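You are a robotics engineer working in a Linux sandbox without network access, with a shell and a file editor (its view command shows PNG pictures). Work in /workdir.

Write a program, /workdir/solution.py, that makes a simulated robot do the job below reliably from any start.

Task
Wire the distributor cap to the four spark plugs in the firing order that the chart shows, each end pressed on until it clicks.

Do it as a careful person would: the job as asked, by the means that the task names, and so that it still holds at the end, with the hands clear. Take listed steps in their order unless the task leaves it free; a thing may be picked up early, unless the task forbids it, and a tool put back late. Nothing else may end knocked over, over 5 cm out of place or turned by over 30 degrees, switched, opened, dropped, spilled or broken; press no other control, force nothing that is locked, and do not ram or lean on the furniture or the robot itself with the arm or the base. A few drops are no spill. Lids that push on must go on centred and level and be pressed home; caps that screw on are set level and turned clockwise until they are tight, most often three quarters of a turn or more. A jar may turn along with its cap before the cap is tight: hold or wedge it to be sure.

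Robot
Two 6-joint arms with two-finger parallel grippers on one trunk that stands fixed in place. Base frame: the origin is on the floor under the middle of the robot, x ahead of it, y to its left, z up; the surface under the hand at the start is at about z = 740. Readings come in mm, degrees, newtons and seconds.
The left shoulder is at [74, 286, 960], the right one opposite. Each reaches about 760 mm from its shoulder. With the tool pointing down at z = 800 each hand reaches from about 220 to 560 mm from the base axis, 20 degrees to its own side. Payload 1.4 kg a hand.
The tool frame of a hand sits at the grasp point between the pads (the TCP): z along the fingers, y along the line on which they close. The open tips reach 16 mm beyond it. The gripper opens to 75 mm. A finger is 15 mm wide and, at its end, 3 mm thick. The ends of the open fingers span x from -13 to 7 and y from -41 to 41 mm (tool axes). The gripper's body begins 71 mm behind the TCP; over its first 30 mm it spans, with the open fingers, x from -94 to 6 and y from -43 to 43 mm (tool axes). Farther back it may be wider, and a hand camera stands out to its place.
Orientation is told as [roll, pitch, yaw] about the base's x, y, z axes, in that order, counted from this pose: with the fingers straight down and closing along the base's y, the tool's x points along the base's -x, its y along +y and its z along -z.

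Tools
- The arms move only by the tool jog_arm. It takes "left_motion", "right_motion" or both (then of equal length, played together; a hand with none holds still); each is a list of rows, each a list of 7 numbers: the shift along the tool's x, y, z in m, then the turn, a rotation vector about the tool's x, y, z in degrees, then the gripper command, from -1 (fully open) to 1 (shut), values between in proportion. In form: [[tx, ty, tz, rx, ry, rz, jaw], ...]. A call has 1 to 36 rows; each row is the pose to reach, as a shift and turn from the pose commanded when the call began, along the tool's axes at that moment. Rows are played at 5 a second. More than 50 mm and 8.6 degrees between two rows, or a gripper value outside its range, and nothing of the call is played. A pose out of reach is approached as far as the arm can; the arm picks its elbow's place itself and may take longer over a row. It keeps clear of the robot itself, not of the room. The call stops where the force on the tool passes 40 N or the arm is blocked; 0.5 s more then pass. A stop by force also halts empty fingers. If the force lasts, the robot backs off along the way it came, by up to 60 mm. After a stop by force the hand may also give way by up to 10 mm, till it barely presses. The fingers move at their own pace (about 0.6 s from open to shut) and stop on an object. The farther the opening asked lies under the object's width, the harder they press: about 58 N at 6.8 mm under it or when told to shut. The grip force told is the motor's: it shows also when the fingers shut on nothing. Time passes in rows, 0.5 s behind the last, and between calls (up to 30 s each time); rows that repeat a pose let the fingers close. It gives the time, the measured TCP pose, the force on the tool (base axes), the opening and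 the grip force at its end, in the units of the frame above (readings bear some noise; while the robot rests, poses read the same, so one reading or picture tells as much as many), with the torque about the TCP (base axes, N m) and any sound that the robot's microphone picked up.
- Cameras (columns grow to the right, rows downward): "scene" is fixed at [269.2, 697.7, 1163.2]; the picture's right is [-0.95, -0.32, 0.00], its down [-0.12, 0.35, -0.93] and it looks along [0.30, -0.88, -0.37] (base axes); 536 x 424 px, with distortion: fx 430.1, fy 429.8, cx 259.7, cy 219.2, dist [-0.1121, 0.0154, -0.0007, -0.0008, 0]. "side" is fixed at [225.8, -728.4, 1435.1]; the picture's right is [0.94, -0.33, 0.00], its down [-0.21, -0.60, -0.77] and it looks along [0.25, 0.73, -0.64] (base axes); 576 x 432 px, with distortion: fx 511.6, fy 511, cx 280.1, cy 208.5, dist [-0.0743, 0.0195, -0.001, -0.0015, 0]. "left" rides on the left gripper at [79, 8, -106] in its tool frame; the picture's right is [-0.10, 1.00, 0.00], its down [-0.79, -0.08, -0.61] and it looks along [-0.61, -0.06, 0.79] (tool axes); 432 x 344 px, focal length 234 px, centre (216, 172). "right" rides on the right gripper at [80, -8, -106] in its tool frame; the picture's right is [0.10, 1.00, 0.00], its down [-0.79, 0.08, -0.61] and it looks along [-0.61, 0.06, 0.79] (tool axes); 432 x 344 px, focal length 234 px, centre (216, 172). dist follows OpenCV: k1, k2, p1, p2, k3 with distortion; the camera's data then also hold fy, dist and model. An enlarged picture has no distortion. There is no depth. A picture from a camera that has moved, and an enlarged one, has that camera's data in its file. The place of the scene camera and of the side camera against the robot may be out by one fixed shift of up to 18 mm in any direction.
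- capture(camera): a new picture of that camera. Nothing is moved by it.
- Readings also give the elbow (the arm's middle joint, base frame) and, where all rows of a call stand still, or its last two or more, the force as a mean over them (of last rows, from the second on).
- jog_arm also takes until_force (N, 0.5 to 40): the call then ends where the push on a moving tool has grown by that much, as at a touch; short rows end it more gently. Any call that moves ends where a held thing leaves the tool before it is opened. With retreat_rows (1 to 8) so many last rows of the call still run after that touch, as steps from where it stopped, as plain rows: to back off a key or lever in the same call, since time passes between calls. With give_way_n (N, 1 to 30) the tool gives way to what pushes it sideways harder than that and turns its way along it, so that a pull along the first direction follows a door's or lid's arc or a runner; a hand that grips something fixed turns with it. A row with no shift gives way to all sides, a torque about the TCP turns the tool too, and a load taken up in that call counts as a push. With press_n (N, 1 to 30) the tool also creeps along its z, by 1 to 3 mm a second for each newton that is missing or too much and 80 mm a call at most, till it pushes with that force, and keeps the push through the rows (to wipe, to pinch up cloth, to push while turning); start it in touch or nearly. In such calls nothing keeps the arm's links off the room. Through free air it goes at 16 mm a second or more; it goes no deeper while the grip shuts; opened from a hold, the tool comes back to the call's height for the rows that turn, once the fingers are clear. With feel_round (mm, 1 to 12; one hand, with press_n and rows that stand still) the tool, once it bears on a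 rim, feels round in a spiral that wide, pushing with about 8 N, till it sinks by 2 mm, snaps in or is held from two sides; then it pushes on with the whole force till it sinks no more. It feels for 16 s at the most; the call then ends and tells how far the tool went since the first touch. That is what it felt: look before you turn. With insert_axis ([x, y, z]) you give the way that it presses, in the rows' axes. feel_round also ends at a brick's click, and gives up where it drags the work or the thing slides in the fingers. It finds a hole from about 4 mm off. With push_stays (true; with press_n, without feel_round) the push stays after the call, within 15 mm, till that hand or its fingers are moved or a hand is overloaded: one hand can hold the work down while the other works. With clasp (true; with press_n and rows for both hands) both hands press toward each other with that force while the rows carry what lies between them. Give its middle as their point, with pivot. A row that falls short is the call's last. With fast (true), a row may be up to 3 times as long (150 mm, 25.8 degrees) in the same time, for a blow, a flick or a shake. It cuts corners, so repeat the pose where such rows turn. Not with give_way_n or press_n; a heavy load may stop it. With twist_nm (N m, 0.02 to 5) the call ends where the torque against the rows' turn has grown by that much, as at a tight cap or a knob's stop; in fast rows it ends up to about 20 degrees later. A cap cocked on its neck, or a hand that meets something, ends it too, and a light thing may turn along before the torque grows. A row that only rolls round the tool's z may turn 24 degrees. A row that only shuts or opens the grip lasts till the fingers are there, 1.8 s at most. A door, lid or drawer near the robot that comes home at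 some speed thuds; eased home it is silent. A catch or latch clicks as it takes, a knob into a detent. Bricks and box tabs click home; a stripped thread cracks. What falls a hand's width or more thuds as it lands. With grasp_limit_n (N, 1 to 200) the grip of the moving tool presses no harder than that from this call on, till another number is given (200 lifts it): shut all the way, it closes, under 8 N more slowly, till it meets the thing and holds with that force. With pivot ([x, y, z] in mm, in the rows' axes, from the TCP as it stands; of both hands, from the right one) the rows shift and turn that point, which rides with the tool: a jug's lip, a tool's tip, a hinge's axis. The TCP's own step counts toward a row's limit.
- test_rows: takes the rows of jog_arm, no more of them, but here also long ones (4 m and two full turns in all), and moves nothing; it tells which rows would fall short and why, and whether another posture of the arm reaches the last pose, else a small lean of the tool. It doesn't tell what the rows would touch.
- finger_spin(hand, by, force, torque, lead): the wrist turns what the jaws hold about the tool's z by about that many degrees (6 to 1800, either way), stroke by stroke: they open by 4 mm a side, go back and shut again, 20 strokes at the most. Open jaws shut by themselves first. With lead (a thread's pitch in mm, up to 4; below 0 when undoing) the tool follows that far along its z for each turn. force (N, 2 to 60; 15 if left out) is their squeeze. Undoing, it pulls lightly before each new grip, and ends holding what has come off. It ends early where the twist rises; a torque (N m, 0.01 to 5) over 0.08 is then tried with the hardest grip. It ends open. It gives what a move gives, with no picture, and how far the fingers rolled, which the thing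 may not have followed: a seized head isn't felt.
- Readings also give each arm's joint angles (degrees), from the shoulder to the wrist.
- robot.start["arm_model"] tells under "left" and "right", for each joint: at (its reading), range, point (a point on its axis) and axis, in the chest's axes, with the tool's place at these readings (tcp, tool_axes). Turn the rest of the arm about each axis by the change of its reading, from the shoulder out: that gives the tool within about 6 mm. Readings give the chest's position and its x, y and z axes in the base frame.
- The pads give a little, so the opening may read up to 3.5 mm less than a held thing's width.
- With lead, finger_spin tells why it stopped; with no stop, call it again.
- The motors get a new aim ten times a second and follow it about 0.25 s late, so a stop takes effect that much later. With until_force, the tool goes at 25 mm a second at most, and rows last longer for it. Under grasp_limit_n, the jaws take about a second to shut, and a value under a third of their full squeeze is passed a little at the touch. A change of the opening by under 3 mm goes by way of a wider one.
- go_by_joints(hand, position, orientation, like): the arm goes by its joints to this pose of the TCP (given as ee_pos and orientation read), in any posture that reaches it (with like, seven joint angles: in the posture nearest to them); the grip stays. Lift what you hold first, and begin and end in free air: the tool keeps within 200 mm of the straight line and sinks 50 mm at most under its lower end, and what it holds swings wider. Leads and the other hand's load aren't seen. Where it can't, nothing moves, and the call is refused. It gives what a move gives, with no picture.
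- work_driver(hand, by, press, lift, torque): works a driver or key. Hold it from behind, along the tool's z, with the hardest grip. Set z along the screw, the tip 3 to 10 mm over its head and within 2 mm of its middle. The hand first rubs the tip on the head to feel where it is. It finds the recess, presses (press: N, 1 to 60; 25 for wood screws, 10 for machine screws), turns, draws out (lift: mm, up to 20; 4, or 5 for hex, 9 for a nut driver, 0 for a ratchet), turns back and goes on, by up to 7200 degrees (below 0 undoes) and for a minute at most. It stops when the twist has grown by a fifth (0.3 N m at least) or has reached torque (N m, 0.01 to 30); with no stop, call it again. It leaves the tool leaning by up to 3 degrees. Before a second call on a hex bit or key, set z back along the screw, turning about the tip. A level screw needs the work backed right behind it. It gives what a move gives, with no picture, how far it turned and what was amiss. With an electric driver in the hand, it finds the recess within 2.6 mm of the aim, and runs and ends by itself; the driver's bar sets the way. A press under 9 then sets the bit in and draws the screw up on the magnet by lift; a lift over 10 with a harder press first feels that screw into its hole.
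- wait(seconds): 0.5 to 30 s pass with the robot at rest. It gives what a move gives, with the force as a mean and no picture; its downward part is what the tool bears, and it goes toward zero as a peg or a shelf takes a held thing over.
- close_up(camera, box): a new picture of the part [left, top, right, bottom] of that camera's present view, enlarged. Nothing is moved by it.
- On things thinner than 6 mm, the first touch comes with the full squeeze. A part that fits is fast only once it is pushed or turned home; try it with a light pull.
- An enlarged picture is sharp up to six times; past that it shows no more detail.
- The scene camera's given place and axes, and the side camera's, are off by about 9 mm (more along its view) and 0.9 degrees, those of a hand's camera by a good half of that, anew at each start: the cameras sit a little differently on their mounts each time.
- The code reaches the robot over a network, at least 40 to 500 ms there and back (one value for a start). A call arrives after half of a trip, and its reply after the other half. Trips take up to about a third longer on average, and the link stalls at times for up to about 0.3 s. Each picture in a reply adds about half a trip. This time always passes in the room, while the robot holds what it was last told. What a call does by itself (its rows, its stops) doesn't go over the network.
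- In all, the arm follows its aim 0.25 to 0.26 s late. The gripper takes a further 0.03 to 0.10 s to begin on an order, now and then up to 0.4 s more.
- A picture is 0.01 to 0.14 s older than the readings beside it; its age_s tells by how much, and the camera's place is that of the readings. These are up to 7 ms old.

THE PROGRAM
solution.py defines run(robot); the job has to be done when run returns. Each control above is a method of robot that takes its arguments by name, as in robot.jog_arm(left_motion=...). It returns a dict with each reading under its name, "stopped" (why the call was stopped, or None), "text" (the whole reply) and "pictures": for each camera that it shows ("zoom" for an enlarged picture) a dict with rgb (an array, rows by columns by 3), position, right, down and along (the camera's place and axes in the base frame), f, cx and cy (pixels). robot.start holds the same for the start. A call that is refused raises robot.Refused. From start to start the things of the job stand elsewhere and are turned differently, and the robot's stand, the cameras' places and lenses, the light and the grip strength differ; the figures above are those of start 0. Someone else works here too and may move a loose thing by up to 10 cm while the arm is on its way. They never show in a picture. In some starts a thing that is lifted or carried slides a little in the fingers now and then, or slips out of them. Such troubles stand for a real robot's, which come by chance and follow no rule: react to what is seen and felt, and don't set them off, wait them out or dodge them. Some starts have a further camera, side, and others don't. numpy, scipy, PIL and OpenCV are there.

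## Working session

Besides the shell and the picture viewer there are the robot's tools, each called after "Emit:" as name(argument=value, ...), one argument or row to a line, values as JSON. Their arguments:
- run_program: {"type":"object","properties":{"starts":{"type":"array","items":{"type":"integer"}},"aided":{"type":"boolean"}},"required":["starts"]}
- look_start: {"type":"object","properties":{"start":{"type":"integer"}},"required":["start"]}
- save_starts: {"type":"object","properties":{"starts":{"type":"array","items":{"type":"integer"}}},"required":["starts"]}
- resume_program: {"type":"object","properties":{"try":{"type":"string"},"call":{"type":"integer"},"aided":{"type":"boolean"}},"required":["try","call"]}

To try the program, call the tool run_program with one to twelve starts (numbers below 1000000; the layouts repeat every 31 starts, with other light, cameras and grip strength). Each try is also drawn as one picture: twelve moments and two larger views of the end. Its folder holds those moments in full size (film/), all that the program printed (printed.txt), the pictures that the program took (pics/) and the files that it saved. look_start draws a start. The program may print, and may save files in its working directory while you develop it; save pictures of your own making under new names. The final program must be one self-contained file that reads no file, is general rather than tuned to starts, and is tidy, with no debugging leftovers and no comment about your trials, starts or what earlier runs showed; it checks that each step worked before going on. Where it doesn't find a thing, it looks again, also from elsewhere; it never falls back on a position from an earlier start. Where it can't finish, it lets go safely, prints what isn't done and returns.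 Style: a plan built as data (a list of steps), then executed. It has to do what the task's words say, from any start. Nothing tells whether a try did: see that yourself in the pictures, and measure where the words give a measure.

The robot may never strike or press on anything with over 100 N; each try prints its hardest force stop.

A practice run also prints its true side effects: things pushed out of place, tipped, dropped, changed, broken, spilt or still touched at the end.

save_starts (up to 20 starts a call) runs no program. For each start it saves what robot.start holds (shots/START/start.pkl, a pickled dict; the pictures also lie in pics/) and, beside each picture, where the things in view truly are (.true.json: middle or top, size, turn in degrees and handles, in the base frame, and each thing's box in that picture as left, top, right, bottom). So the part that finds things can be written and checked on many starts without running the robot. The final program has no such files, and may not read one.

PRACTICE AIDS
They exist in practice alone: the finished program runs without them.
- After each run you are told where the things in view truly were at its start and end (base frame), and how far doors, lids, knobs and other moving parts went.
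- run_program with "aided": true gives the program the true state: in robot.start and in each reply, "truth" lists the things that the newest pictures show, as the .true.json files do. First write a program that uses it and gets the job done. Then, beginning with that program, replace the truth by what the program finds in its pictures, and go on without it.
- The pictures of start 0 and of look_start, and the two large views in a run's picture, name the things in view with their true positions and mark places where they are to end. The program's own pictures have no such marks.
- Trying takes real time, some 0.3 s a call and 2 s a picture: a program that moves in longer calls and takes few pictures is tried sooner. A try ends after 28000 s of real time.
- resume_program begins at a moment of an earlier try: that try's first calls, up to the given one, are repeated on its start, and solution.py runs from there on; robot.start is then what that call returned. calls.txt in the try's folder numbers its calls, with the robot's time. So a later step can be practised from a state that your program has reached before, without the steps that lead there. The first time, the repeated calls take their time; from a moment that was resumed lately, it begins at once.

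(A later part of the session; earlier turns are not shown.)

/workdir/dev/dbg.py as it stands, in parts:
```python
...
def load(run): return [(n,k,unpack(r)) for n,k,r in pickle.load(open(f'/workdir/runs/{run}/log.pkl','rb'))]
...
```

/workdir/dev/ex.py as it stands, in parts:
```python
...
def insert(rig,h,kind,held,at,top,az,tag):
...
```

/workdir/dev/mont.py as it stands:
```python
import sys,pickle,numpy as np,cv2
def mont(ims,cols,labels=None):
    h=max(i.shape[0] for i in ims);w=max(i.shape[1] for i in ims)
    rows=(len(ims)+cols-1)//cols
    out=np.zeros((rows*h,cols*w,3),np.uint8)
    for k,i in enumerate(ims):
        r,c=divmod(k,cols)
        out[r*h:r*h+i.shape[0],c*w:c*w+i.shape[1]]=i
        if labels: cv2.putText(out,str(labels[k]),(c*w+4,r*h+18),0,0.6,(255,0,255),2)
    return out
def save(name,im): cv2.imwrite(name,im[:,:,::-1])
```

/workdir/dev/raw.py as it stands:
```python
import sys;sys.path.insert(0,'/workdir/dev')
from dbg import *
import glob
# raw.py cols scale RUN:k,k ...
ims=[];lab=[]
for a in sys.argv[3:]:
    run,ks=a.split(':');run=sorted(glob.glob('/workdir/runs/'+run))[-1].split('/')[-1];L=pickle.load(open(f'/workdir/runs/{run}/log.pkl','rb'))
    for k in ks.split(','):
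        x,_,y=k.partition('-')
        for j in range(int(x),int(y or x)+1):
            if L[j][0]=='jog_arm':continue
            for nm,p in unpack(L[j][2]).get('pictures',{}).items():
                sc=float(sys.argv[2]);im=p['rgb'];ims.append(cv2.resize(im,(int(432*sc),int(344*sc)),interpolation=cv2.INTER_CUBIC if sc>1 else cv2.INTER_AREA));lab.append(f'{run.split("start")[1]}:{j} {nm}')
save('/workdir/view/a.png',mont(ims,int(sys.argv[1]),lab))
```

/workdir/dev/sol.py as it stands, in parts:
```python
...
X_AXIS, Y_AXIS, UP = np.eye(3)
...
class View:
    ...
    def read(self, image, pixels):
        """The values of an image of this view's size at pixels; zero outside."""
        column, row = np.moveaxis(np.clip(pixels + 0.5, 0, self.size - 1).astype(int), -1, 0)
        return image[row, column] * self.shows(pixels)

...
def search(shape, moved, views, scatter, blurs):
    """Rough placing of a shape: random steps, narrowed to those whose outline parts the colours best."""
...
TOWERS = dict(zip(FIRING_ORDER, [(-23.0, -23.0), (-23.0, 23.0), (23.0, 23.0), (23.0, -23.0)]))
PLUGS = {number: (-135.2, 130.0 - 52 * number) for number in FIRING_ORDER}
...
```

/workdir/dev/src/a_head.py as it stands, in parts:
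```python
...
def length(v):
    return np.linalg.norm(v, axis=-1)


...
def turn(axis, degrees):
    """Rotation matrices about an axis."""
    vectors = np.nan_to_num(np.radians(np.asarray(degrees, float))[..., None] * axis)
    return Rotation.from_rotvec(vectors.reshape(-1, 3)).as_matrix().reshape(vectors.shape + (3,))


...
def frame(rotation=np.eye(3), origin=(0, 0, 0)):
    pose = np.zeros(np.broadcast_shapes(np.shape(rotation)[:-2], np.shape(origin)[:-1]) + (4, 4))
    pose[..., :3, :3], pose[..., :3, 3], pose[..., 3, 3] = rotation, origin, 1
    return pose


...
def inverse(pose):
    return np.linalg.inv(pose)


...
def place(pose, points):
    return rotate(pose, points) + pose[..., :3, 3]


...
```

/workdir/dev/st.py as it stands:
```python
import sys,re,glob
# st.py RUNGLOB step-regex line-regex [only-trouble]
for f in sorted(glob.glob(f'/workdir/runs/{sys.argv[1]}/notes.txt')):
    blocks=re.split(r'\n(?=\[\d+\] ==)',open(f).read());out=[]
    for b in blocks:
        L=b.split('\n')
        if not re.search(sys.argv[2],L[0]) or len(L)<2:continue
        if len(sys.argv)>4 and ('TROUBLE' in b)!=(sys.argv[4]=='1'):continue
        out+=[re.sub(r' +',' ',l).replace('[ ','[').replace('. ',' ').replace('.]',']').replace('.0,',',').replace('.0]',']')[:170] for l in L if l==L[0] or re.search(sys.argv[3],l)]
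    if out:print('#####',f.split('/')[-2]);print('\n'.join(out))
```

View /workdir/view/a.png

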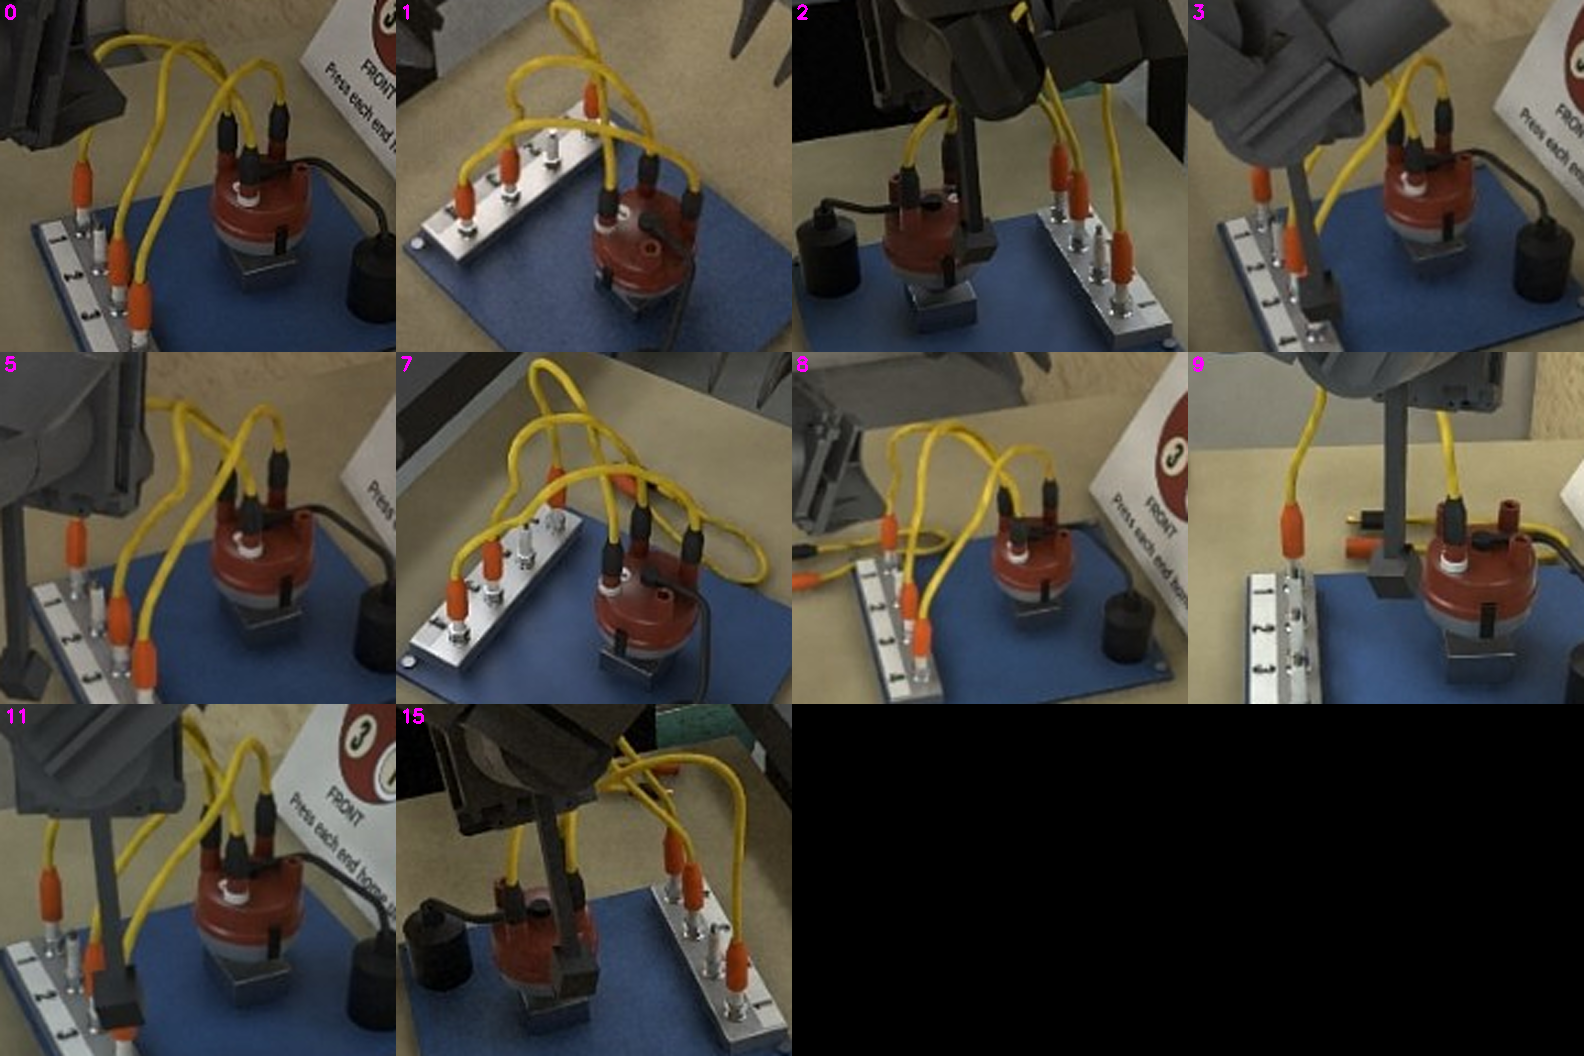

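```bash
cd /workdir && cat > dev/arch.py <<'EOF'
import sys,glob,re;sys.path.insert(0,'/workdir/dev')
from dbg import *
np.set_printoptions(precision=0)
for d in sorted(glob.glob('/workdir/runs/'+sys.argv[1])):
    run=d.split('/')[-1];L=pickle.load(open(d+'/log.pkl','rb'));T=open(d+'/notes.txt').read()
    b=np.array(list(map(float,re.search(r'  board \[(.*?)\]',T)[1].split())));B=inverse(frame(turn(UP,b[3]),b[:3]))
    for pat in sys.argv[2:]:
        m=re.search(r'\[(\d+)\] == '+pat,T)
        if not m:continue
        k=int(m[1]);seen={}
        ks=range(k+1,k+3) if 'line_up' in pat else range(k-25,k+1)
        for j in ks:
            for t in L[j][2].get('truth',[]):
                if t['name']=='ignition lead' and t['top_z']>860:
                    C=place(B,np.array(t['corners']))
                    for c,at in PLUGS.items():
                        if length(C[:,:2]-at).min()<25 and length(C[:,:2]-TOWERS[c]).min()<25:seen[c]=(place(B,t['centre']),t['top_z']-740,C)
        for c in sorted(seen):
            print(run,pat[:8],c,seen[c][0],seen[c][1],' '.join(map(str,seen[c][2].round().astype(int).tolist())))
EOF
python3 dev/arch.py '020_*' 'carry \(2' 'line_up \(2, .orange' | awk '$4==1||$3==1'
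```

```text
020_start0 carry \( 1 [-97.  28. 201.] 256.0 [-25, -17, 164] [-136, 82, 105] [-138, 29, 226] [-25, -17, 164]
020_start0 line_up  1 [-93.  24. 160.] 201.0 [-26, -17, 164] [-132, 84, 113] [-133, 84, 104] [-26, -17, 164]
020_start1 carry \( 1 [-101.   15.  202.] 257.0 [-30, -36, 164] [-136, 70, 106] [-141, 21, 230] [-30, -36, 164]
020_start1 line_up  1 [-97.  10. 166.] 205.0 [-30, -36, 164] [-121, 73, 136] [-131, 72, 104] [-55, -32, 204]
020_start11 carry \( 1 [-88.  30. 204.] 262.0 [-19, -23, 164] [-131, 78, 106] [-131, 77, 114] [-19, -23, 164]
020_start11 line_up  1 [-85.  31. 204.] 261.0 [-20, -23, 164] [-129, 78, 106] [-129, 78, 106] [-20, -23, 164]
020_start15 carry \( 1 [-106.   38.  202.] 258.0 [-32, -21, 163] [-142, 78, 104] [-151, 55, 219] [-32, -21, 163]
020_start15 line_up  1 [-101.   29.  162.] 207.0 [-32, -21, 163] [-140, 74, 103] [-141, 4, 139] [-32, -21, 163]
020_start2 carry \( 1 [-88.  40. 204.] 261.0 [-20, -18, 164] [-132, 82, 105] [-132, 82, 105] [-20, -18, 164]
020_start2 line_up  1 [-88.  40. 204.] 261.0 [-20, -18, 164] [-132, 82, 105] [-132, 82, 105] [-20, -18, 164]
020_start3 carry \( 1 [-100.   36.  202.] 259.0 [-25, -11, 163] [-141, 85, 104] [-141, 45, 223] [-25, -11, 163]
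020_start3 line_up  1 [-102.   27.  152.] 196.0 [-27, -10, 163] [-136, 81, 103] [-145, 17, 140] [-27, -10, 163]
020_start5 carry \( 1 [-102.   18.  198.] 251.0 [-25, -23, 164] [-134, 77, 104] [-146, 13, 228] [-25, -23, 164]
020_start5 line_up  1 [-102.   -5.  170.] 213.0 [-25, -23, 164] [-133, 78, 104] [-141, -38, 160] [-133, -43, 184]
020_start7 carry \( 1 [-95.  28. 203.] 258.0 [-21, -24, 164] [-133, 78, 105] [-135, 41, 224] [-21, -24, 164]
020_start7 line_up  1 [-91.  21. 153.] 202.0 [-21, -24, 164] [-128, 76, 104] [-130, 22, 129] [-21, -24, 164]
020_start8 carry \( 1 [-96.  27. 201.] 256.0 [-24, -19, 164] [-136, 80, 105] [-137, 27, 226] [-24, -19, 164]
020_start8 line_up  1 [-92.  22. 158.] 200.0 [-25, -19, 164] [-131, 82, 113] [-132, 82, 104] [-25, -19, 164]
```

```bash
cd /workdir && python3 dev/st.py '020_start[59]' "(enter|line_up|press) \(3, 'black|share \(3|pick_up \(3" 'held|tip|sight|chose|shut|width|!!|TROUBLE' | awk '/#####/{n=0} {n++; if(n<48)print}'; python3 dev/arch.py '020_*' 'carry \(3' 'line_up \(3, .black' | awk '$4==1||$3==1'
```

```text
##### 020_start5
[82] == pick_up (3,) t 95.0
[88] chose right orange [-247.5 -129.8 6.7] heading -12 cost 0.8
[96] shut right orange middle in tool [-1.9 1.5 7.2]
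[97] width 16.7 slant 70
[99] == share (3,) t 116.5
[116] shut left black middle in tool [-1.2 2.2 0.5]
[117] width 14.7 slant 75
[119] == line_up (3, 'black') t 144.3
[121] sight left Shape True 0.44 [1.9 -1.5 -1.8 0.2 0.3 0.2]
[121] held [-3.5 -0.7 0.2] slant 78 tip [-0.9 -5.8 26.8] true ([473, -139, 920], 12) bearing -68
[123] == enter (3, 'black') t 144.3
[126] sight left Shape True 0.37 [0.6 -0.2 -1.4 0.1 0.2 0.2]
[126] held [-2.7 -0.9 -1.1] slant 80 tip [0.8 -2.4 10.1] true ([477, -139, 904], 8) bearing -68
[127] tip [0.6 1.7 -0.4]
[130] sight left Shape False 0.16 [1.9 -0 -0 -0.1 0.3 0.2]
[130] held [-2.7 -0.9 -1.1] slant 80 tip [-0.4 2.5 2.6] true ([478, -137, 896], 6) bearing -68
[130] TROUBLE enter (3, 'black') the board was not recognised from close by
[133] == line_up (3, 'black') t 157.6
[135] sight left Shape True 0.51 [0.3 -0.8 -0.4 0.1 0.2 0.1]
[135] held [-2.8 -0.8 -1 ] slant 80 tip [0.5 -0.2 34.8] true ([479, -188, 883], 2) bearing -68
[137] == enter (3, 'black') t 157.6
[140] sight left Shape True 0.27 [1 0.2 -1.5 0 0.2 0.4]
[140] held [-2.5 -0.8 -1.4] slant 80 tip [1.5 -1.2 5.6] true ([478, -139, 899], 7) bearing -68
[141] tip [1.9 -1 -0.1]
[144] sight left Shape False 0.17 [0.8 0.5 -0.6 -0 0.1 0.1]
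[144] held [-2.5 -0.8 -1.4] slant 80 tip [2.7 -1.2 2.6] true ([478, -139, 895], 5) bearing -68
[144] TROUBLE enter (3, 'black') the board was not recognised from close by
[147] == line_up (3, 'black') t 171.2
[149] sight left Shape True 0.51 [0.9 -0.5 -0.3 -0.1 0.2 -0 ]
[149] held [-2.6 -0.8 -1.2] slant 80 tip [0.2 -0.2 31.1] true ([477, -138, 925], 7) bearing -68
[151] == enter (3, 'black') t 171.2
[154] sight left Shape True 0.27 [1.1 0 -1.1 0 0.1 0.3]
[154] held [-2.8 -0.7 -0.9] slant 80 tip [1.9 -1.2 8.9] true ([477, -139, 902], 6) bearing -68
[155] tip [-0 -1.8 0.1]
[158] sight left Shape False 0.22 [1 0.3 -0.9 0 0.2 0.1]
[158] held [-2.8 -0.7 -0.9] slant 80 tip [0.8 -0.6 2.6] true ([477, -138, 896], 6) bearing -68
[158] TROUBLE enter (3, 'black') the board was not recognised from close by
[161] == line_up (3, 'black') t 184.8
[163] sight left Shape True 0.58 [0.1 -0.5 -0.2 -0.1 -0 0 ]
[163] held [-2.3 -0.7 -1.7] slant 81 tip [-0.2 1.7 33.4] true ([480, -137, 927], 6) bearing -68
[165] == enter (3, 'black') t 184.8
[168] sight left Shape False 0.24 [0.3 -0 -0.6 0 0 0.2]
[168] held [-2.3 -0.7 -1.7] slant 81 tip [1.7 1.2 7 ] true ([479, -139, 901], 5) bearing -68
[168] TROUBLE enter (3, 'black') the board was not recognised from close by
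[171] == line_up (3, 'black') t 193.8
[173] sight left Shape True 0.48 [0.1 -0.4 -0.1 -0.1 0.1 -0.1]
##### 020_start9
[74] == pick_up (3,) t 93.3
[80] chose right orange [-90.7 -212.5 8.7] heading 18 cost 0.0
[89] shut right orange middle in tool [-4.9 -5.7 8.6]
[90] width 16.4 slant 62
[92] == share (3,) t 116.2
[105] shut left black middle in tool [-1.4 -0.9 -2.4]
[106] width 15.2 slant 72
[108] == line_up (3, 'black') t 140.7
[110] sight left Shape True 0.73 [-1.7 -1.2 -0.7 0.3 -0.2 -0.4]
[110] held [-0.9 0.1 -2.8] slant 72 tip [8.4 14.2 56.3] true ([429, -90, 883], 6) bearing -68
[112] == enter (3, 'black') t 140.7
[115] sight left Shape True 0.71 [-2.1 -1.3 -0.5 -0.2 -0.3 -0.4]
[115] held [-0.6 0.1 -3.1] slant 72 tip [3.8 11 20.6] true ([439, -41, 916], 4) bearing -68
[116] tip [0 -1.5 -1.4]
[119] sight left Shape True 0.62 [-2 -0.1 -0 -0.3 0 -0.1]
[119] held [-0.2 0.1 -3.6] slant 73 tip [0.1 0.6 4.8] true ([430, -43, 900], 1) bearing -68
[120] tip [-1.3 -2.1 -2.7]
[123] sight left Shape True 0.6 [-1.8 -0 -0 -0.3 0.2 0 ]
[123] held [0.2 0.2 -4 ] slant 74 tip [0.1 -0.7 4.1] true ([429, -43, 900], 1) bearing -68
[124] tip [0.9 -2 -2.1]
[127] sight left Shape True 0.58 [-1.4 0.2 -0.5 -0.2 0.1 0 ]
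[127] held [0.2 0.2 -4.1] slant 74 tip [-2.4 -1.8 4.1] true ([427, -41, 900], 2) bearing -68
[128] tip [-4.5 -3.8 -1.6]
[131] sight left Shape True 0.56 [-0.9 -0 -0.2 -0.2 0.2 0.1]
[131] held [0.2 0.2 -4 ] slant 74 tip [1.2 -0.6 4 ] true ([429, -44, 900], 1) bearing -68
[132] tip [4.9 -1.5 -1.4]
[135] sight left Shape True 0.59 [-0.7 0.1 -0.4 -0.2 0.1 0.1]
[135] held [0.2 0.2 -4 ] slant 74 tip [-1.8 -1.7 5.8] true ([427, -42, 901], 2) bearing -68
[136] tip [-5.1 -3.9 -1.4]
[136] TROUBLE enter (3, 'black') the black end did not find its post
[139] == line_up (3, 'black') t 181.2
[141] sight left Shape True 0.65 [2.3 -0.7 -0.1 0.1 0.5 0.3]
[141] held [-0.8 0.2 -2.8] slant 72 tip [4.9 1.9 38 ] true ([428, -88, 883], 3) bearing -68
[143] == enter (3, 'black') t 181.2
[146] sight left Shape True 0.58 [1.2 0.5 -1 -0.2 -0 0.4]
[146] held [0.2 0.2 -3.9] slant 74 tip [4.8 6.1 13.9] true ([436, -45, 909], 2) bearing -68
[147] tip [-1.1 -1.6 -2.8]
[151] == press (3, 'black') t 194.1
[151] tip [-0.9 -1.4 -2.9]
[152] !! stopped in row 6 (left hand): the arm was blocked; the commanded pose is now the measured one | heard None | w 15.2 16.4
[154] !! stopped in row 8 (left hand): the arm was blocked; the commanded pose is now the measured one | heard None | w 15.4 16.4
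[156] !! stopped in row 9 (left hand): the arm was blocked; the commanded pose is now the measured one | heard None | w 15.4 16.4
[158] tip [1 -0.5 -6.8]
[158] TROUBLE press (3, 'black') the black end did not click
[161] == line_up (3, 'black') t 212.7
[163] sight left Shape True 0.56 [2.5 -0.7 -0.2 0.1 0.5 0.4]
020_start0 carry \( 1 [-95.  31. 202.] 257.0 [-25, -17, 164] [-136, 83, 105] [-133, 34, 228] [-25, -17, 164]
020_start0 line_up  1 [-95.  31. 202.] 257.0 [-25, -17, 164] [-136, 83, 105] [-133, 34, 228] [-25, -17, 164]
020_start1 carry \( 1 [-98.  17. 204.] 258.0 [-30, -36, 164] [-136, 70, 106] [-137, 24, 230] [-30, -36, 164]
020_start1 line_up  1 [-98.  17. 204.] 258.0 [-30, -36, 164] [-136, 70, 106] [-137, 24, 230] [-30, -36, 164]
020_start11 carry \( 1 [-83.  33. 204.] 262.0 [-19, -23, 164] [-131, 78, 106] [-131, 78, 114] [-19, -23, 164]
020_start11 line_up  1 [-83.  33. 204.] 262.0 [-19, -23, 164] [-131, 78, 106] [-131, 78, 114] [-19, -23, 164]
020_start15 carry \( 1 [-98.  35. 203.] 259.0 [-30, -22, 163] [-142, 78, 104] [-141, 55, 211] [-30, -22, 163]
020_start15 line_up  1 [-98.  35. 203.] 260.0 [-30, -22, 163] [-142, 78, 104] [-141, 55, 211] [-30, -22, 163]
020_start2 carry \( 1 [-86.  41. 205.] 261.0 [-20, -19, 164] [-132, 82, 105] [-132, 82, 105] [-20, -19, 164]
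020_start2 line_up  1 [-86.  41. 205.] 261.0 [-20, -19, 164] [-132, 82, 105] [-132, 82, 105] [-20, -19, 164]
020_start24 carry \( 1 [-106.   35.  202.] 258.0 [-36, -11, 164] [-147, 86, 105] [-145, 37, 228] [-36, -11, 164]
020_start24 line_up  1 [-106.   35.  202.] 258.0 [-36, -11, 164] [-147, 86, 105] [-145, 37, 228] [-36, -11, 164]
020_start3 carry \( 1 [-98.  38. 203.] 260.0 [-25, -11, 163] [-141, 85, 104] [-141, 85, 113] [-25, -11, 163]
020_start3 line_up  1 [-98.  38. 203.] 260.0 [-25, -11, 163] [-141, 85, 104] [-141, 85, 113] [-25, -11, 163]
020_start5 carry \( 1 [-93.  25. 202.] 258.0 [-24, -23, 164] [-133, 78, 104] [-132, 28, 228] [-24, -23, 164]
020_start5 line_up  1 [-93.  25. 202.] 258.0 [-24, -23, 164] [-133, 78, 104] [-132, 28, 228] [-24, -23, 164]
020_start7 carry \( 1 [-92.  30. 203.] 259.0 [-21, -24, 164] [-133, 78, 105] [-134, 78, 113] [-21, -24, 164]
020_start7 line_up  1 [-92.  30. 203.] 259.0 [-21, -24, 164] [-133, 78, 105] [-134, 78, 113] [-21, -24, 164]
020_start8 carry \( 1 [-94.  29. 202.] 257.0 [-24, -19, 164] [-136, 81, 105] [-134, 31, 228] [-24, -19, 164]
020_start8 line_up  1 [-94.  29. 202.] 257.0 [-24, -19, 164] [-136, 81, 105] [-134, 31, 228] [-24, -19, 164]
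020_start9 carry \( 1 [-78.  37. 205.] 261.0 [-22, -25, 166] [-131, 76, 106] [-131, 76, 114] [-22, -25, 166]
020_start9 line_up  1 [-66.  28. 184.] 228.0 [-6, -7, 198] [-130, 75, 106] [-130, 74, 114] [-15, -31, 189]
```

```bash
cd /workdir && python3 dev/st.py '020_start2' "(enter|line_up|press) \(4, 'black" 'held|tip|sight|chose|shut|width|!!|TROUBLE' | head -30; grep -h "chose" runs/020_start*/notes.txt | awk '{print $3,$4}' | tr '\n' ';'; grep -H "chose" runs/020_start{2,11,0,1}/notes.txt
```

```text
##### 020_start2
[195] == line_up (4, 'black') t 249.3
[197] sight left Shape True 0.45 [0.2 -0.8 0.1 -0 -0 0 ]
[197] held [-2.8 -0.7 0.4] slant 78 tip [-4.6 -3.4 27.2] true ([571, -34, 920], 14) bearing -84
[199] == enter (4, 'black') t 249.3
[202] sight left Shape True 0.35 [0.9 0.8 -0.6 0 0 0.2]
[202] held [-1.8 -0.5 -1 ] slant 80 tip [0.7 -0.2 5.1] true ([575, -39, 899], 10) bearing -84
[203] tip [1 -0 0.2]
[206] sight left Shape False 0.24 [0.7 0.5 -0.7 -0.1 0.1 0.2]
[206] held [-1.8 -0.5 -1 ] slant 80 tip [0.8 -0.3 2.5] true ([575, -38, 896], 7) bearing -84
[206] TROUBLE enter (4, 'black') the board was not recognised from close by
[209] == line_up (4, 'black') t 264.1
[211] sight left Shape True 0.64 [0.4 0.3 0.3 0 -0.1 0.4]
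[211] held [-0.8 -0.1 -2.5] slant 82 tip [-0.5 2.2 35.6] true ([529, -42, 883], 0) bearing -86
[213] == enter (4, 'black') t 264.1
[216] sight left Shape False 0.23 [0.8 0.4 -0.3 -0 0.1 0.2]
[216] held [-0.8 -0.1 -2.5] slant 82 tip [0.2 0.2 5.7] true ([574, -40, 899], 6) bearing -86
[216] TROUBLE enter (4, 'black') the board was not recognised from close by
[219] == line_up (4, 'black') t 274.2
[221] sight left Shape True 0.63 [0.2 -0.3 0.5 0.1 0.1 0 ]
[221] held [-0.4 -0.1 -3.1] slant 83 tip [-1.7 -0.7 34.1] true ([529, -42, 883], 0) bearing -86
[223] == enter (4, 'black') t 274.2
[226] sight left Shape True 0.27 [0.2 0.4 -0.5 -0 0 0.1]
[226] held [-0.1 -0.1 -3.5] slant 84 tip [1.2 0.4 7.8] true ([575, -41, 902], 5) bearing -86
[227] tip [3 0.1 -4.8]
[231] == press (4, 'black') t 286.9
[231] tip [2.7 0.4 -4.9]
[232] !! stopped in row 6 (left hand): the arm was blocked; the commanded pose is now the measured one | heard snap | w 14.9 16.5
[235] sight left Shape False 0.19 [1.6 -0.3 0.1 -0.1 0.1 0.4]
[235] held [-0.1 -0.1 -3.5] slant 84 tip [4.7 -0.7 -11 ] true ([575, -43, 883], 3) bearing -86
left orange;right orange;left black;right black;left orange;right orange;left black;right black;left orange;right orange;left black;right black;left orange;right orange;left orange;right orange;left black;left black;right black;left orange;right orange;right orange;left orange;left orange;right orange;left black;left black;left orange;right orange;left black;right black;left orange;right orange;left black;right black;left orange;left orange;right orange;right orange;left orange;left orange;right orange;right orange;left orange;left orange;right orange;runs/020_start2/notes.txt:[25]   chose left orange [-123.4  154.7    9.3] heading 0 cost 1.6
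runs/020_start2/notes.txt:[100]   chose right orange [-224.2 -301.5    8.8] heading 20 cost 0.0
runs/020_start2/notes.txt:[165]   chose right orange [-239.2 -139.7    7.4] heading -7 cost 0.8
runs/020_start2/notes.txt:[248]   chose left orange [-113.1  239.7    9.4] heading 8 cost 0.8
runs/020_start11/notes.txt:[25]   chose left orange [-143.2  177.3    8.3] heading -23 cost 0.0
runs/020_start11/notes.txt:[82]   chose right orange [-197.7 -211.3    9.1] heading 9 cost 0.0
runs/020_start11/notes.txt:[137]   chose left black [-245.6  285.7   10.1] heading -12 cost 0.0
runs/020_start11/notes.txt:[193]   chose right black [ -80.2 -242.8    9.1] heading -29 cost 0.0
runs/020_start0/notes.txt:[25]   chose left orange [-224.   236.7    8.3] heading 20 cost 0.0
runs/020_start0/notes.txt:[80]   chose right orange [-222.6 -185.6    9.9] heading -26 cost 0.0
runs/020_start0/notes.txt:[135]   chose left black [-263.3  164.8    8.9] heading 7 cost 0.0
runs/020_start0/notes.txt:[201]   chose right black [ -57.  -285.1    9.1] heading 19 cost 1.6
runs/020_start1/notes.txt:[25]   chose left orange [-55.9 248.5  10.2] heading 10 cost 0.8
runs/020_start1/notes.txt:[82]   chose right orange [-236.6 -188.     8.6] heading -1 cost 0.0
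runs/020_start1/notes.txt:[139]   chose left black [-249.2  151.6    9.7] heading 19 cost 0.0
runs/020_start1/notes.txt:[196]   chose right black [-146.2 -246.2    8.5] heading -31 cost 0.0
```

```bash
cd /workdir && python3 dev/raw.py 4 0.95 020_start5:116,121,126,130 020_start2:192,197,202,206 020_start9:110,115,119,123; python3 dev/st.py '020_start[25]' "share \([34]" 'found|locate look|shut|width|expect'
```

```text
##### 020_start2
[112] == share (3,) t 135.8
[114] expect [348 14.2 950.3] [0.23, 0.33, 0.91] true [('b', [347, 12, 950], 27), ('o', [330, -54, 1031], 49)]
[116] found [347.2 9 949.7] [0.25, 0.39, 0.89]
[119] locate look_closely 0.72 step [0 0.4 1.4 -0.6 0.3 0 ] at [347.3 9.7 951 ] axis [0.25, 0.4, 0.88]
[122] locate look_closely 0.83 step [1.4 -0.6 0.4 0.2 -0.6 0 ] at [348.5 10.6 950.7] axis [0.24, 0.39, 0.89]
[125] locate look_closely 0.87 step [-0.4 1.4 -0.9 0.5 0 0 ] at [347 10.7 950 ] axis [0.25, 0.38, 0.89]
[125] shut left black middle in tool [0 1.2 -1 ]
[126] width 15.4 slant 74
[175] == share (4,) t 217.2
[177] expect [378.7 66.5 941.2] [0.26, 0.33, 0.91] true [('b', [392, 53, 956], 32), ('o', [357, 3, 1027], 50)]
[179] found [404.2 40.8 954.6] [0.1, 0.54, 0.84]
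[181] expect [390.2 70.7 941.9] [0.05, 0.55, 0.84] true [('b', [377, 78, 944], 33), ('o', [348, 27, 1016], 51)]
[183] found [385.3 72.4 941.4] [-0.14, 0.54, 0.83]
[186] locate look_closely 0.67 step [0.6 6.4 1.5 1.1 -1.9 -0 ] at [378.8 72.3 942.2] axis [-0.11, 0.52, 0.85]
[189] locate look_closely 0.6 step [1 -1.4 0.5 0.9 -0.6 -0 ] at [380 73.7 942.1] axis [-0.1, 0.51, 0.85]
[192] locate look_closely 0.57 step [0.1 -2.6 1.9 2.3 -0.1 0 ] at [382.3 75.2 943.7] axis [-0.06, 0.52, 0.85]
[192] shut left black middle in tool [-2.5 0.4 2.4]
[193] width 15.1 slant 73
##### 020_start5
[99] == share (3,) t 116.5
[101] expect [336.5 -24.7 937.4] [0.29, 0.31, 0.9] true [('b', [341, -36, 957], 31), ('o', [309, -91, 1026], 52)]
[103] found [358.6 -53 963.1] [0.19, 0.51, 0.84]
[105] expect [356.3 -23.1 956.4] [0.18, 0.52, 0.84] true [('b', [339, -9, 951], 32), ('o', [308, -64, 1021], 54)]
[107] found [355.8 -18.1 953.3] [0.04, 0.56, 0.82]
[110] locate look_closely 0.58 step [1.2 3.2 3.7 1.2 -1 -0 ] at [352.8 -14.7 955.7] axis [0.06, 0.55, 0.83]
[113] locate look_closely 0.7 step [4.4 8.9 -2.1 1.4 -0.5 -0 ] at [344.4 -11.1 951.4] axis [0.09, 0.54, 0.84]
[116] locate look_closely 0.59 step [0.2 -0.2 1.1 2.6 -0.9 -0 ] at [344.7 -10.4 952.2] axis [0.13, 0.52, 0.85]
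[116] shut left black middle in tool [-1.2 2.2 0.5]
[117] width 14.7 slant 75
[194] == share (3,) t 214.5
[198] expect [331.1 -23.6 936.6] [0.29, 0.32, 0.9] true [('b', [338, -33, 954], 33), ('o', [306, -91, 1027], 55)]
[200] found [336.5 -35.1 947.9] [0.39, 0.4, 0.83]
[203] locate look_closely 0.83 step [0.6 -4.6 1.9 -1.6 -0.7 0 ] at [340.8 -37.2 949.2] axis [0.36, 0.42, 0.83]
[206] locate look_closely 0.86 step [-1.4 3.5 0.1 -0.1 -0.2 0 ] at [337.4 -35.7 950 ] axis [0.36, 0.41, 0.84]
[209] locate look_closely 0.86 step [-0.9 2.3 0.4 -0.2 0 0 ] at [335.4 -34.6 950.8] axis [0.36, 0.42, 0.84]
[209] shut left black middle in tool [-0.9 -1.4 -3 ]
[210] width 15.0 slant 74
[252] == share (4,) t 284.2
[254] expect [342.8 42.1 928.7] [0.33, -0.27, 0.9] true [('b', [308, 106, 1024], 51), ('o', [347, 41, 932], 25)]
[256] found [341.8 42.7 931.7] [0.35, -0.27, 0.9]
[259] locate look_closely 0.97 step [3.4 0.5 4.3 0.6 -0.5 0 ] at [346 40.1 934 ] axis [0.33, -0.27, 0.9]
[262] locate look_closely 0.98 step [-0.3 0.1 0.2 0.8 -0.4 0 ] at [345.9 40.3 934.4] axis [0.32, -0.28, 0.9]
[265] locate look_closely 0.92 step [-0.6 0 -0 -0.8 0.2 0 ] at [345.5 40.7 934.6] axis [0.33, -0.27, 0.9]
[265] shut right orange middle in tool [0.8 -1.3 -0.7]
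[266] width 16.5 slant 68
```

View /workdir/view/a.png

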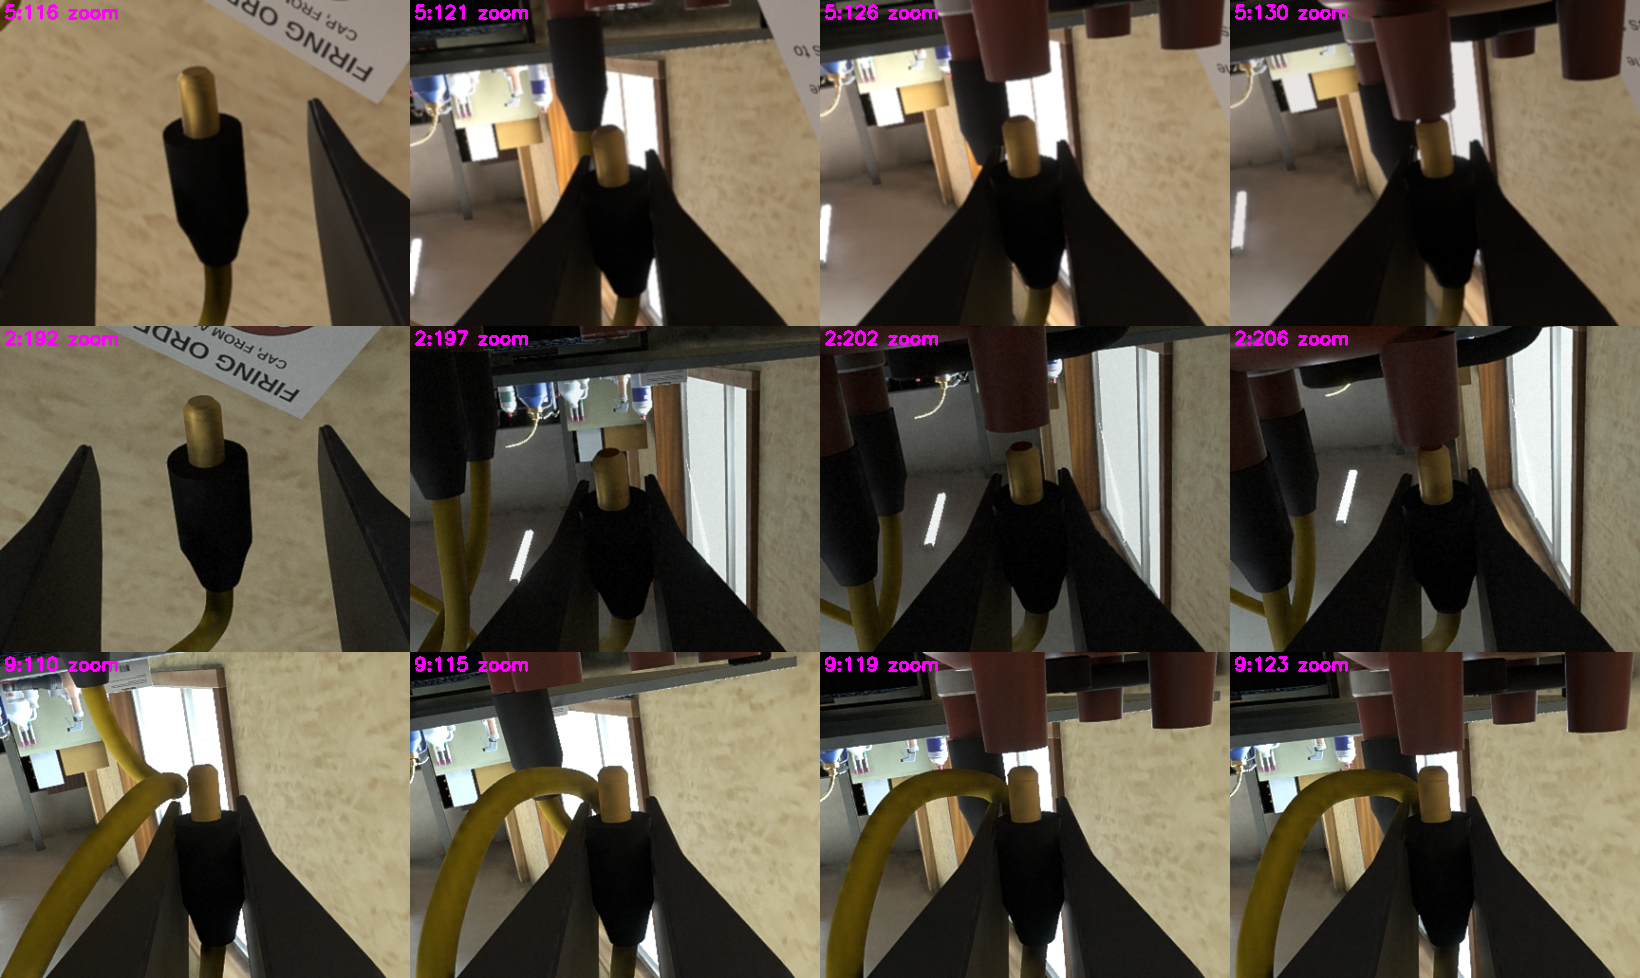

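```bash
cd /workdir && python3 dev/st.py '020_start[25]' "share \([34]" 'found|find_hang|tri|expect|minim' | head -60; python3 dev/raw.py 4 0.95 020_start2:178,179,182,183 020_start5:102,103,106,107 020_start5:199,200 020_start2:115,116
```

```text
##### 020_start2
[112] == share (3,) t 135.8
[112] minimise [-217 13 290 46 41 -35 73] cost 469.49 -> 0.14 0.5s
[112] minimise [6 -2 7 5 -1 -4 1 -5 1 -3 1 2] cost 12.1 -> 0.05 1.0s
[114] expect [348 14.2 950.3] [0.23, 0.33, 0.91] true [('b', [347, 12, 950], 27), ('o', [330, -54, 1031], 49)]
[115] locate find_hanging_end 0.68 step [-0.5 -2.2 1.5 1.3 -4.4 -0 ] at [347.5 8.7 949.8] axis [-0.01, 0.56, 0.83]
[116] locate find_hanging_end 0.97 step [-26.4 -5.5 9 -4.5 1.5 0 ] at [350 13.2 950.1] axis [0.25, 0.38, 0.89]
[116] tri [347.2 9 949.7] [0.25, 0.39, 0.89] tilt 28 miss 5.0
[116] found [347.2 9 949.7] [0.25, 0.39, 0.89]
[116] minimise [-217 13 289 47 40 -32 73] cost 0.17 -> 0.13 0.4s
[175] == share (4,) t 217.2
[175] minimise [-195 68 281 51 38 -26 74] cost 462.72 -> 0.07 0.6s
[175] minimise [-0 -17 -19 -12 1 1 4 -2 1 -1 3 -1] cost 46.64 -> 0.24 1.1s
[177] expect [378.7 66.5 941.2] [0.26, 0.33, 0.91] true [('b', [392, 53, 956], 32), ('o', [357, 3, 1027], 50)]
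[178] locate find_hanging_end 0.82 step [-4.4 -7.9 -1 2 1.1 -0 ] at [404.2 40.8 954.6] axis [-0.11, 0.63, 0.77]
[178] locate find_hanging_end 0.25 step [-0.9 1.9 -1.5 -1.3 -2.7 0 ] at [324.6 31.6 895.6] axis [-0.08, -0.27, 0.96]
[178] locate find_hanging_end 0.1 step [-1.2 -1.3 -1.2 0.4 0.2 -0 ] at [423.9 -117.4 897.2] axis [-0.05, 0.73, 0.68]
[179] locate find_hanging_end 0.36 step [2.6 0.5 -2.6 -0.5 -1.3 0 ] at [394.2 138.3 845.3] axis [0.3, -0.57, 0.76]
[179] locate find_hanging_end 0.33 step [1.3 2.3 -0 -1 -0.3 -0 ] at [597.3 -153.4 782.7] axis [0.1, -0.1, 0.99]
[179] locate find_hanging_end 0.17 step [1.4 2.3 -0.2 0.6 -0.7 -0 ] at [367 30.5 1026.2] axis [0.22, -0.35, 0.91]
[179] locate find_hanging_end 0.13 step [0.7 0.4 -0 0.7 -0.5 -0 ] at [487.2 -118.1 925.6] axis [-0.32, 0.73, 0.61]
[179] found [404.2 40.8 954.6] [0.1, 0.54, 0.84]
[179] minimise [-201 94 284 51 45 -7 72] cost 7.23 -> 0.53 0.4s
[181] expect [390.2 70.7 941.9] [0.05, 0.55, 0.84] true [('b', [377, 78, 944], 33), ('o', [348, 27, 1016], 51)]
[182] locate find_hanging_end 0.81 step [-9.5 -16.1 -5.2 1.9 0.3 -0 ] at [385.3 72.4 941.4] axis [-0.31, 0.54, 0.78]
[183] locate find_hanging_end 0.1 step [1.2 -0.7 0.5 2.5 -2.1 0 ] at [348.7 49.9 1012.4] axis [0.22, -0.32, 0.92]
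[183] found [385.3 72.4 941.4] [-0.14, 0.54, 0.83]
[183] minimise [-203 96 293 50 43 5 71] cost 18.38 -> 0.61 0.5s
##### 020_start5
[99] == share (3,) t 116.5
[99] minimise [-194 75 283 52 33 -38 74] cost 47.1 -> 0.06 0.6s
[99] minimise [3 -8 -15 -12 -2 1 0 -2 -0 3 -0 -3] cost 50.12 -> 0.15 1.1s
[101] expect [336.5 -24.7 937.4] [0.29, 0.31, 0.9] true [('b', [341, -36, 957], 31), ('o', [309, -91, 1026], 52)]
[102] locate find_hanging_end 0.71 step [-9.5 -10.5 -1.9 2 0.8 0 ] at [358.6 -53 963.1] axis [0.02, 0.63, 0.77]
[102] locate find_hanging_end 0.18 step [2 -3 -0.1 0.4 -0.3 0 ] at [312.5 -100.9 1038.6] axis [-0.61, -0.34, 0.71]
[102] locate find_hanging_end 0.04 step [0.1 -3.3 -0.3 0.4 -0.7 -0 ] at [248.8 -45.1 908.8] axis [-0.01, -0.01, 1]
[103] locate find_hanging_end 0.45 step [3.2 4.3 -10.1 0.7 -4.7 -0 ] at [341.7 -6.3 831.8] axis [0.19, -0.43, 0.88]
[103] locate find_hanging_end 0.04 step [-7.8 15.7 11.2 -0.1 -0.7 0 ] at [362.5 -189.4 986.7] axis [0.1, 0.5, 0.86]
[103] tri [326.7 -23.8 957.1] [0.73, -0.25, 0.64] tilt 50 miss 94.7
[103] found [358.6 -53 963.1] [0.19, 0.51, 0.84]
[103] minimise [-192 103 287 52 35 -28 73] cost 5.69 -> 0.4 0.4s
[105] expect [356.3 -23.1 956.4] [0.18, 0.52, 0.84] true [('b', [339, -9, 951], 32), ('o', [308, -64, 1021], 54)]
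[106] locate find_hanging_end 0.73 step [-11.6 -16.9 -5.1 3.4 -0.8 -0 ] at [355.8 -18.1 953.3] axis [-0.08, 0.61, 0.79]
[107] locate find_hanging_end 0.61 step [3.7 7.3 -12.2 3.2 -1.8 0 ] at [356.9 15.5 805.3] axis [0.19, -0.47, 0.86]
[107] locate find_hanging_end 0.42 step [-1.4 -0 3.2 -0.9 0.8 0 ] at [520 -164.7 845 ] axis [-0.44, 0.33, 0.84]
[107] found [355.8 -18.1 953.3] [0.04, 0.56, 0.82]
[107] minimise [-186 109 294 53 28 -25 72] cost 13.68 -> 0.23 0.4s
[194] == share (3,) t 214.5
[196] minimise [-194 75 284 52 34 -39 74] cost 44.42 -> 0.06 0.7s
[196] minimise [4 -5 7 5 -2 -1 -8 2 4 -1 3 -3] cost 10.78 -> 0.06 1.3s
[198] expect [331.1 -23.6 936.6] [0.29, 0.32, 0.9] true [('b', [338, -33, 954], 33), ('o', [306, -91, 1027], 55)]
[199] locate find_hanging_end 0.65 step [4.9 -9.2 7.4 -4.1 1.1 -0 ] at [335.4 -34.2 947.8] axis [0.58, 0.18, 0.79]
[199] locate find_hanging_end 0.17 step [0.6 2.1 0.1 -0.9 -0.5 0 ] at [295.4 -75.3 1020.1] axis [-0.28, -0.67, 0.69]
[200] locate find_hanging_end 0.38 step [-0.8 2.1 -4.2 0.7 -0 0 ] at [338.2 -7.4 840.6] axis [0.23, -0.5, 0.84]
[200] locate find_hanging_end 0.63 step [-9.1 -1.6 -24.2 -2.7 -2.6 -0 ] at [330.5 -40.2 969.4] axis [-0.26, -0.28, 0.92]
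[200] tri [336.5 -35.1 947.9] [0.39, 0.4, 0.83] tilt 34 miss 18.2
[200] found [336.5 -35.1 947.9] [0.39, 0.4, 0.83]
[200] minimise [-197 82 283 52 36 -36 74] cost 0.61 -> 0.08 0.5s
[252] == share (4,) t 284.2
[252] minimise [-194 270 280 52 -26 25 67] cost 21.12 -> 0.07 0.6s
```

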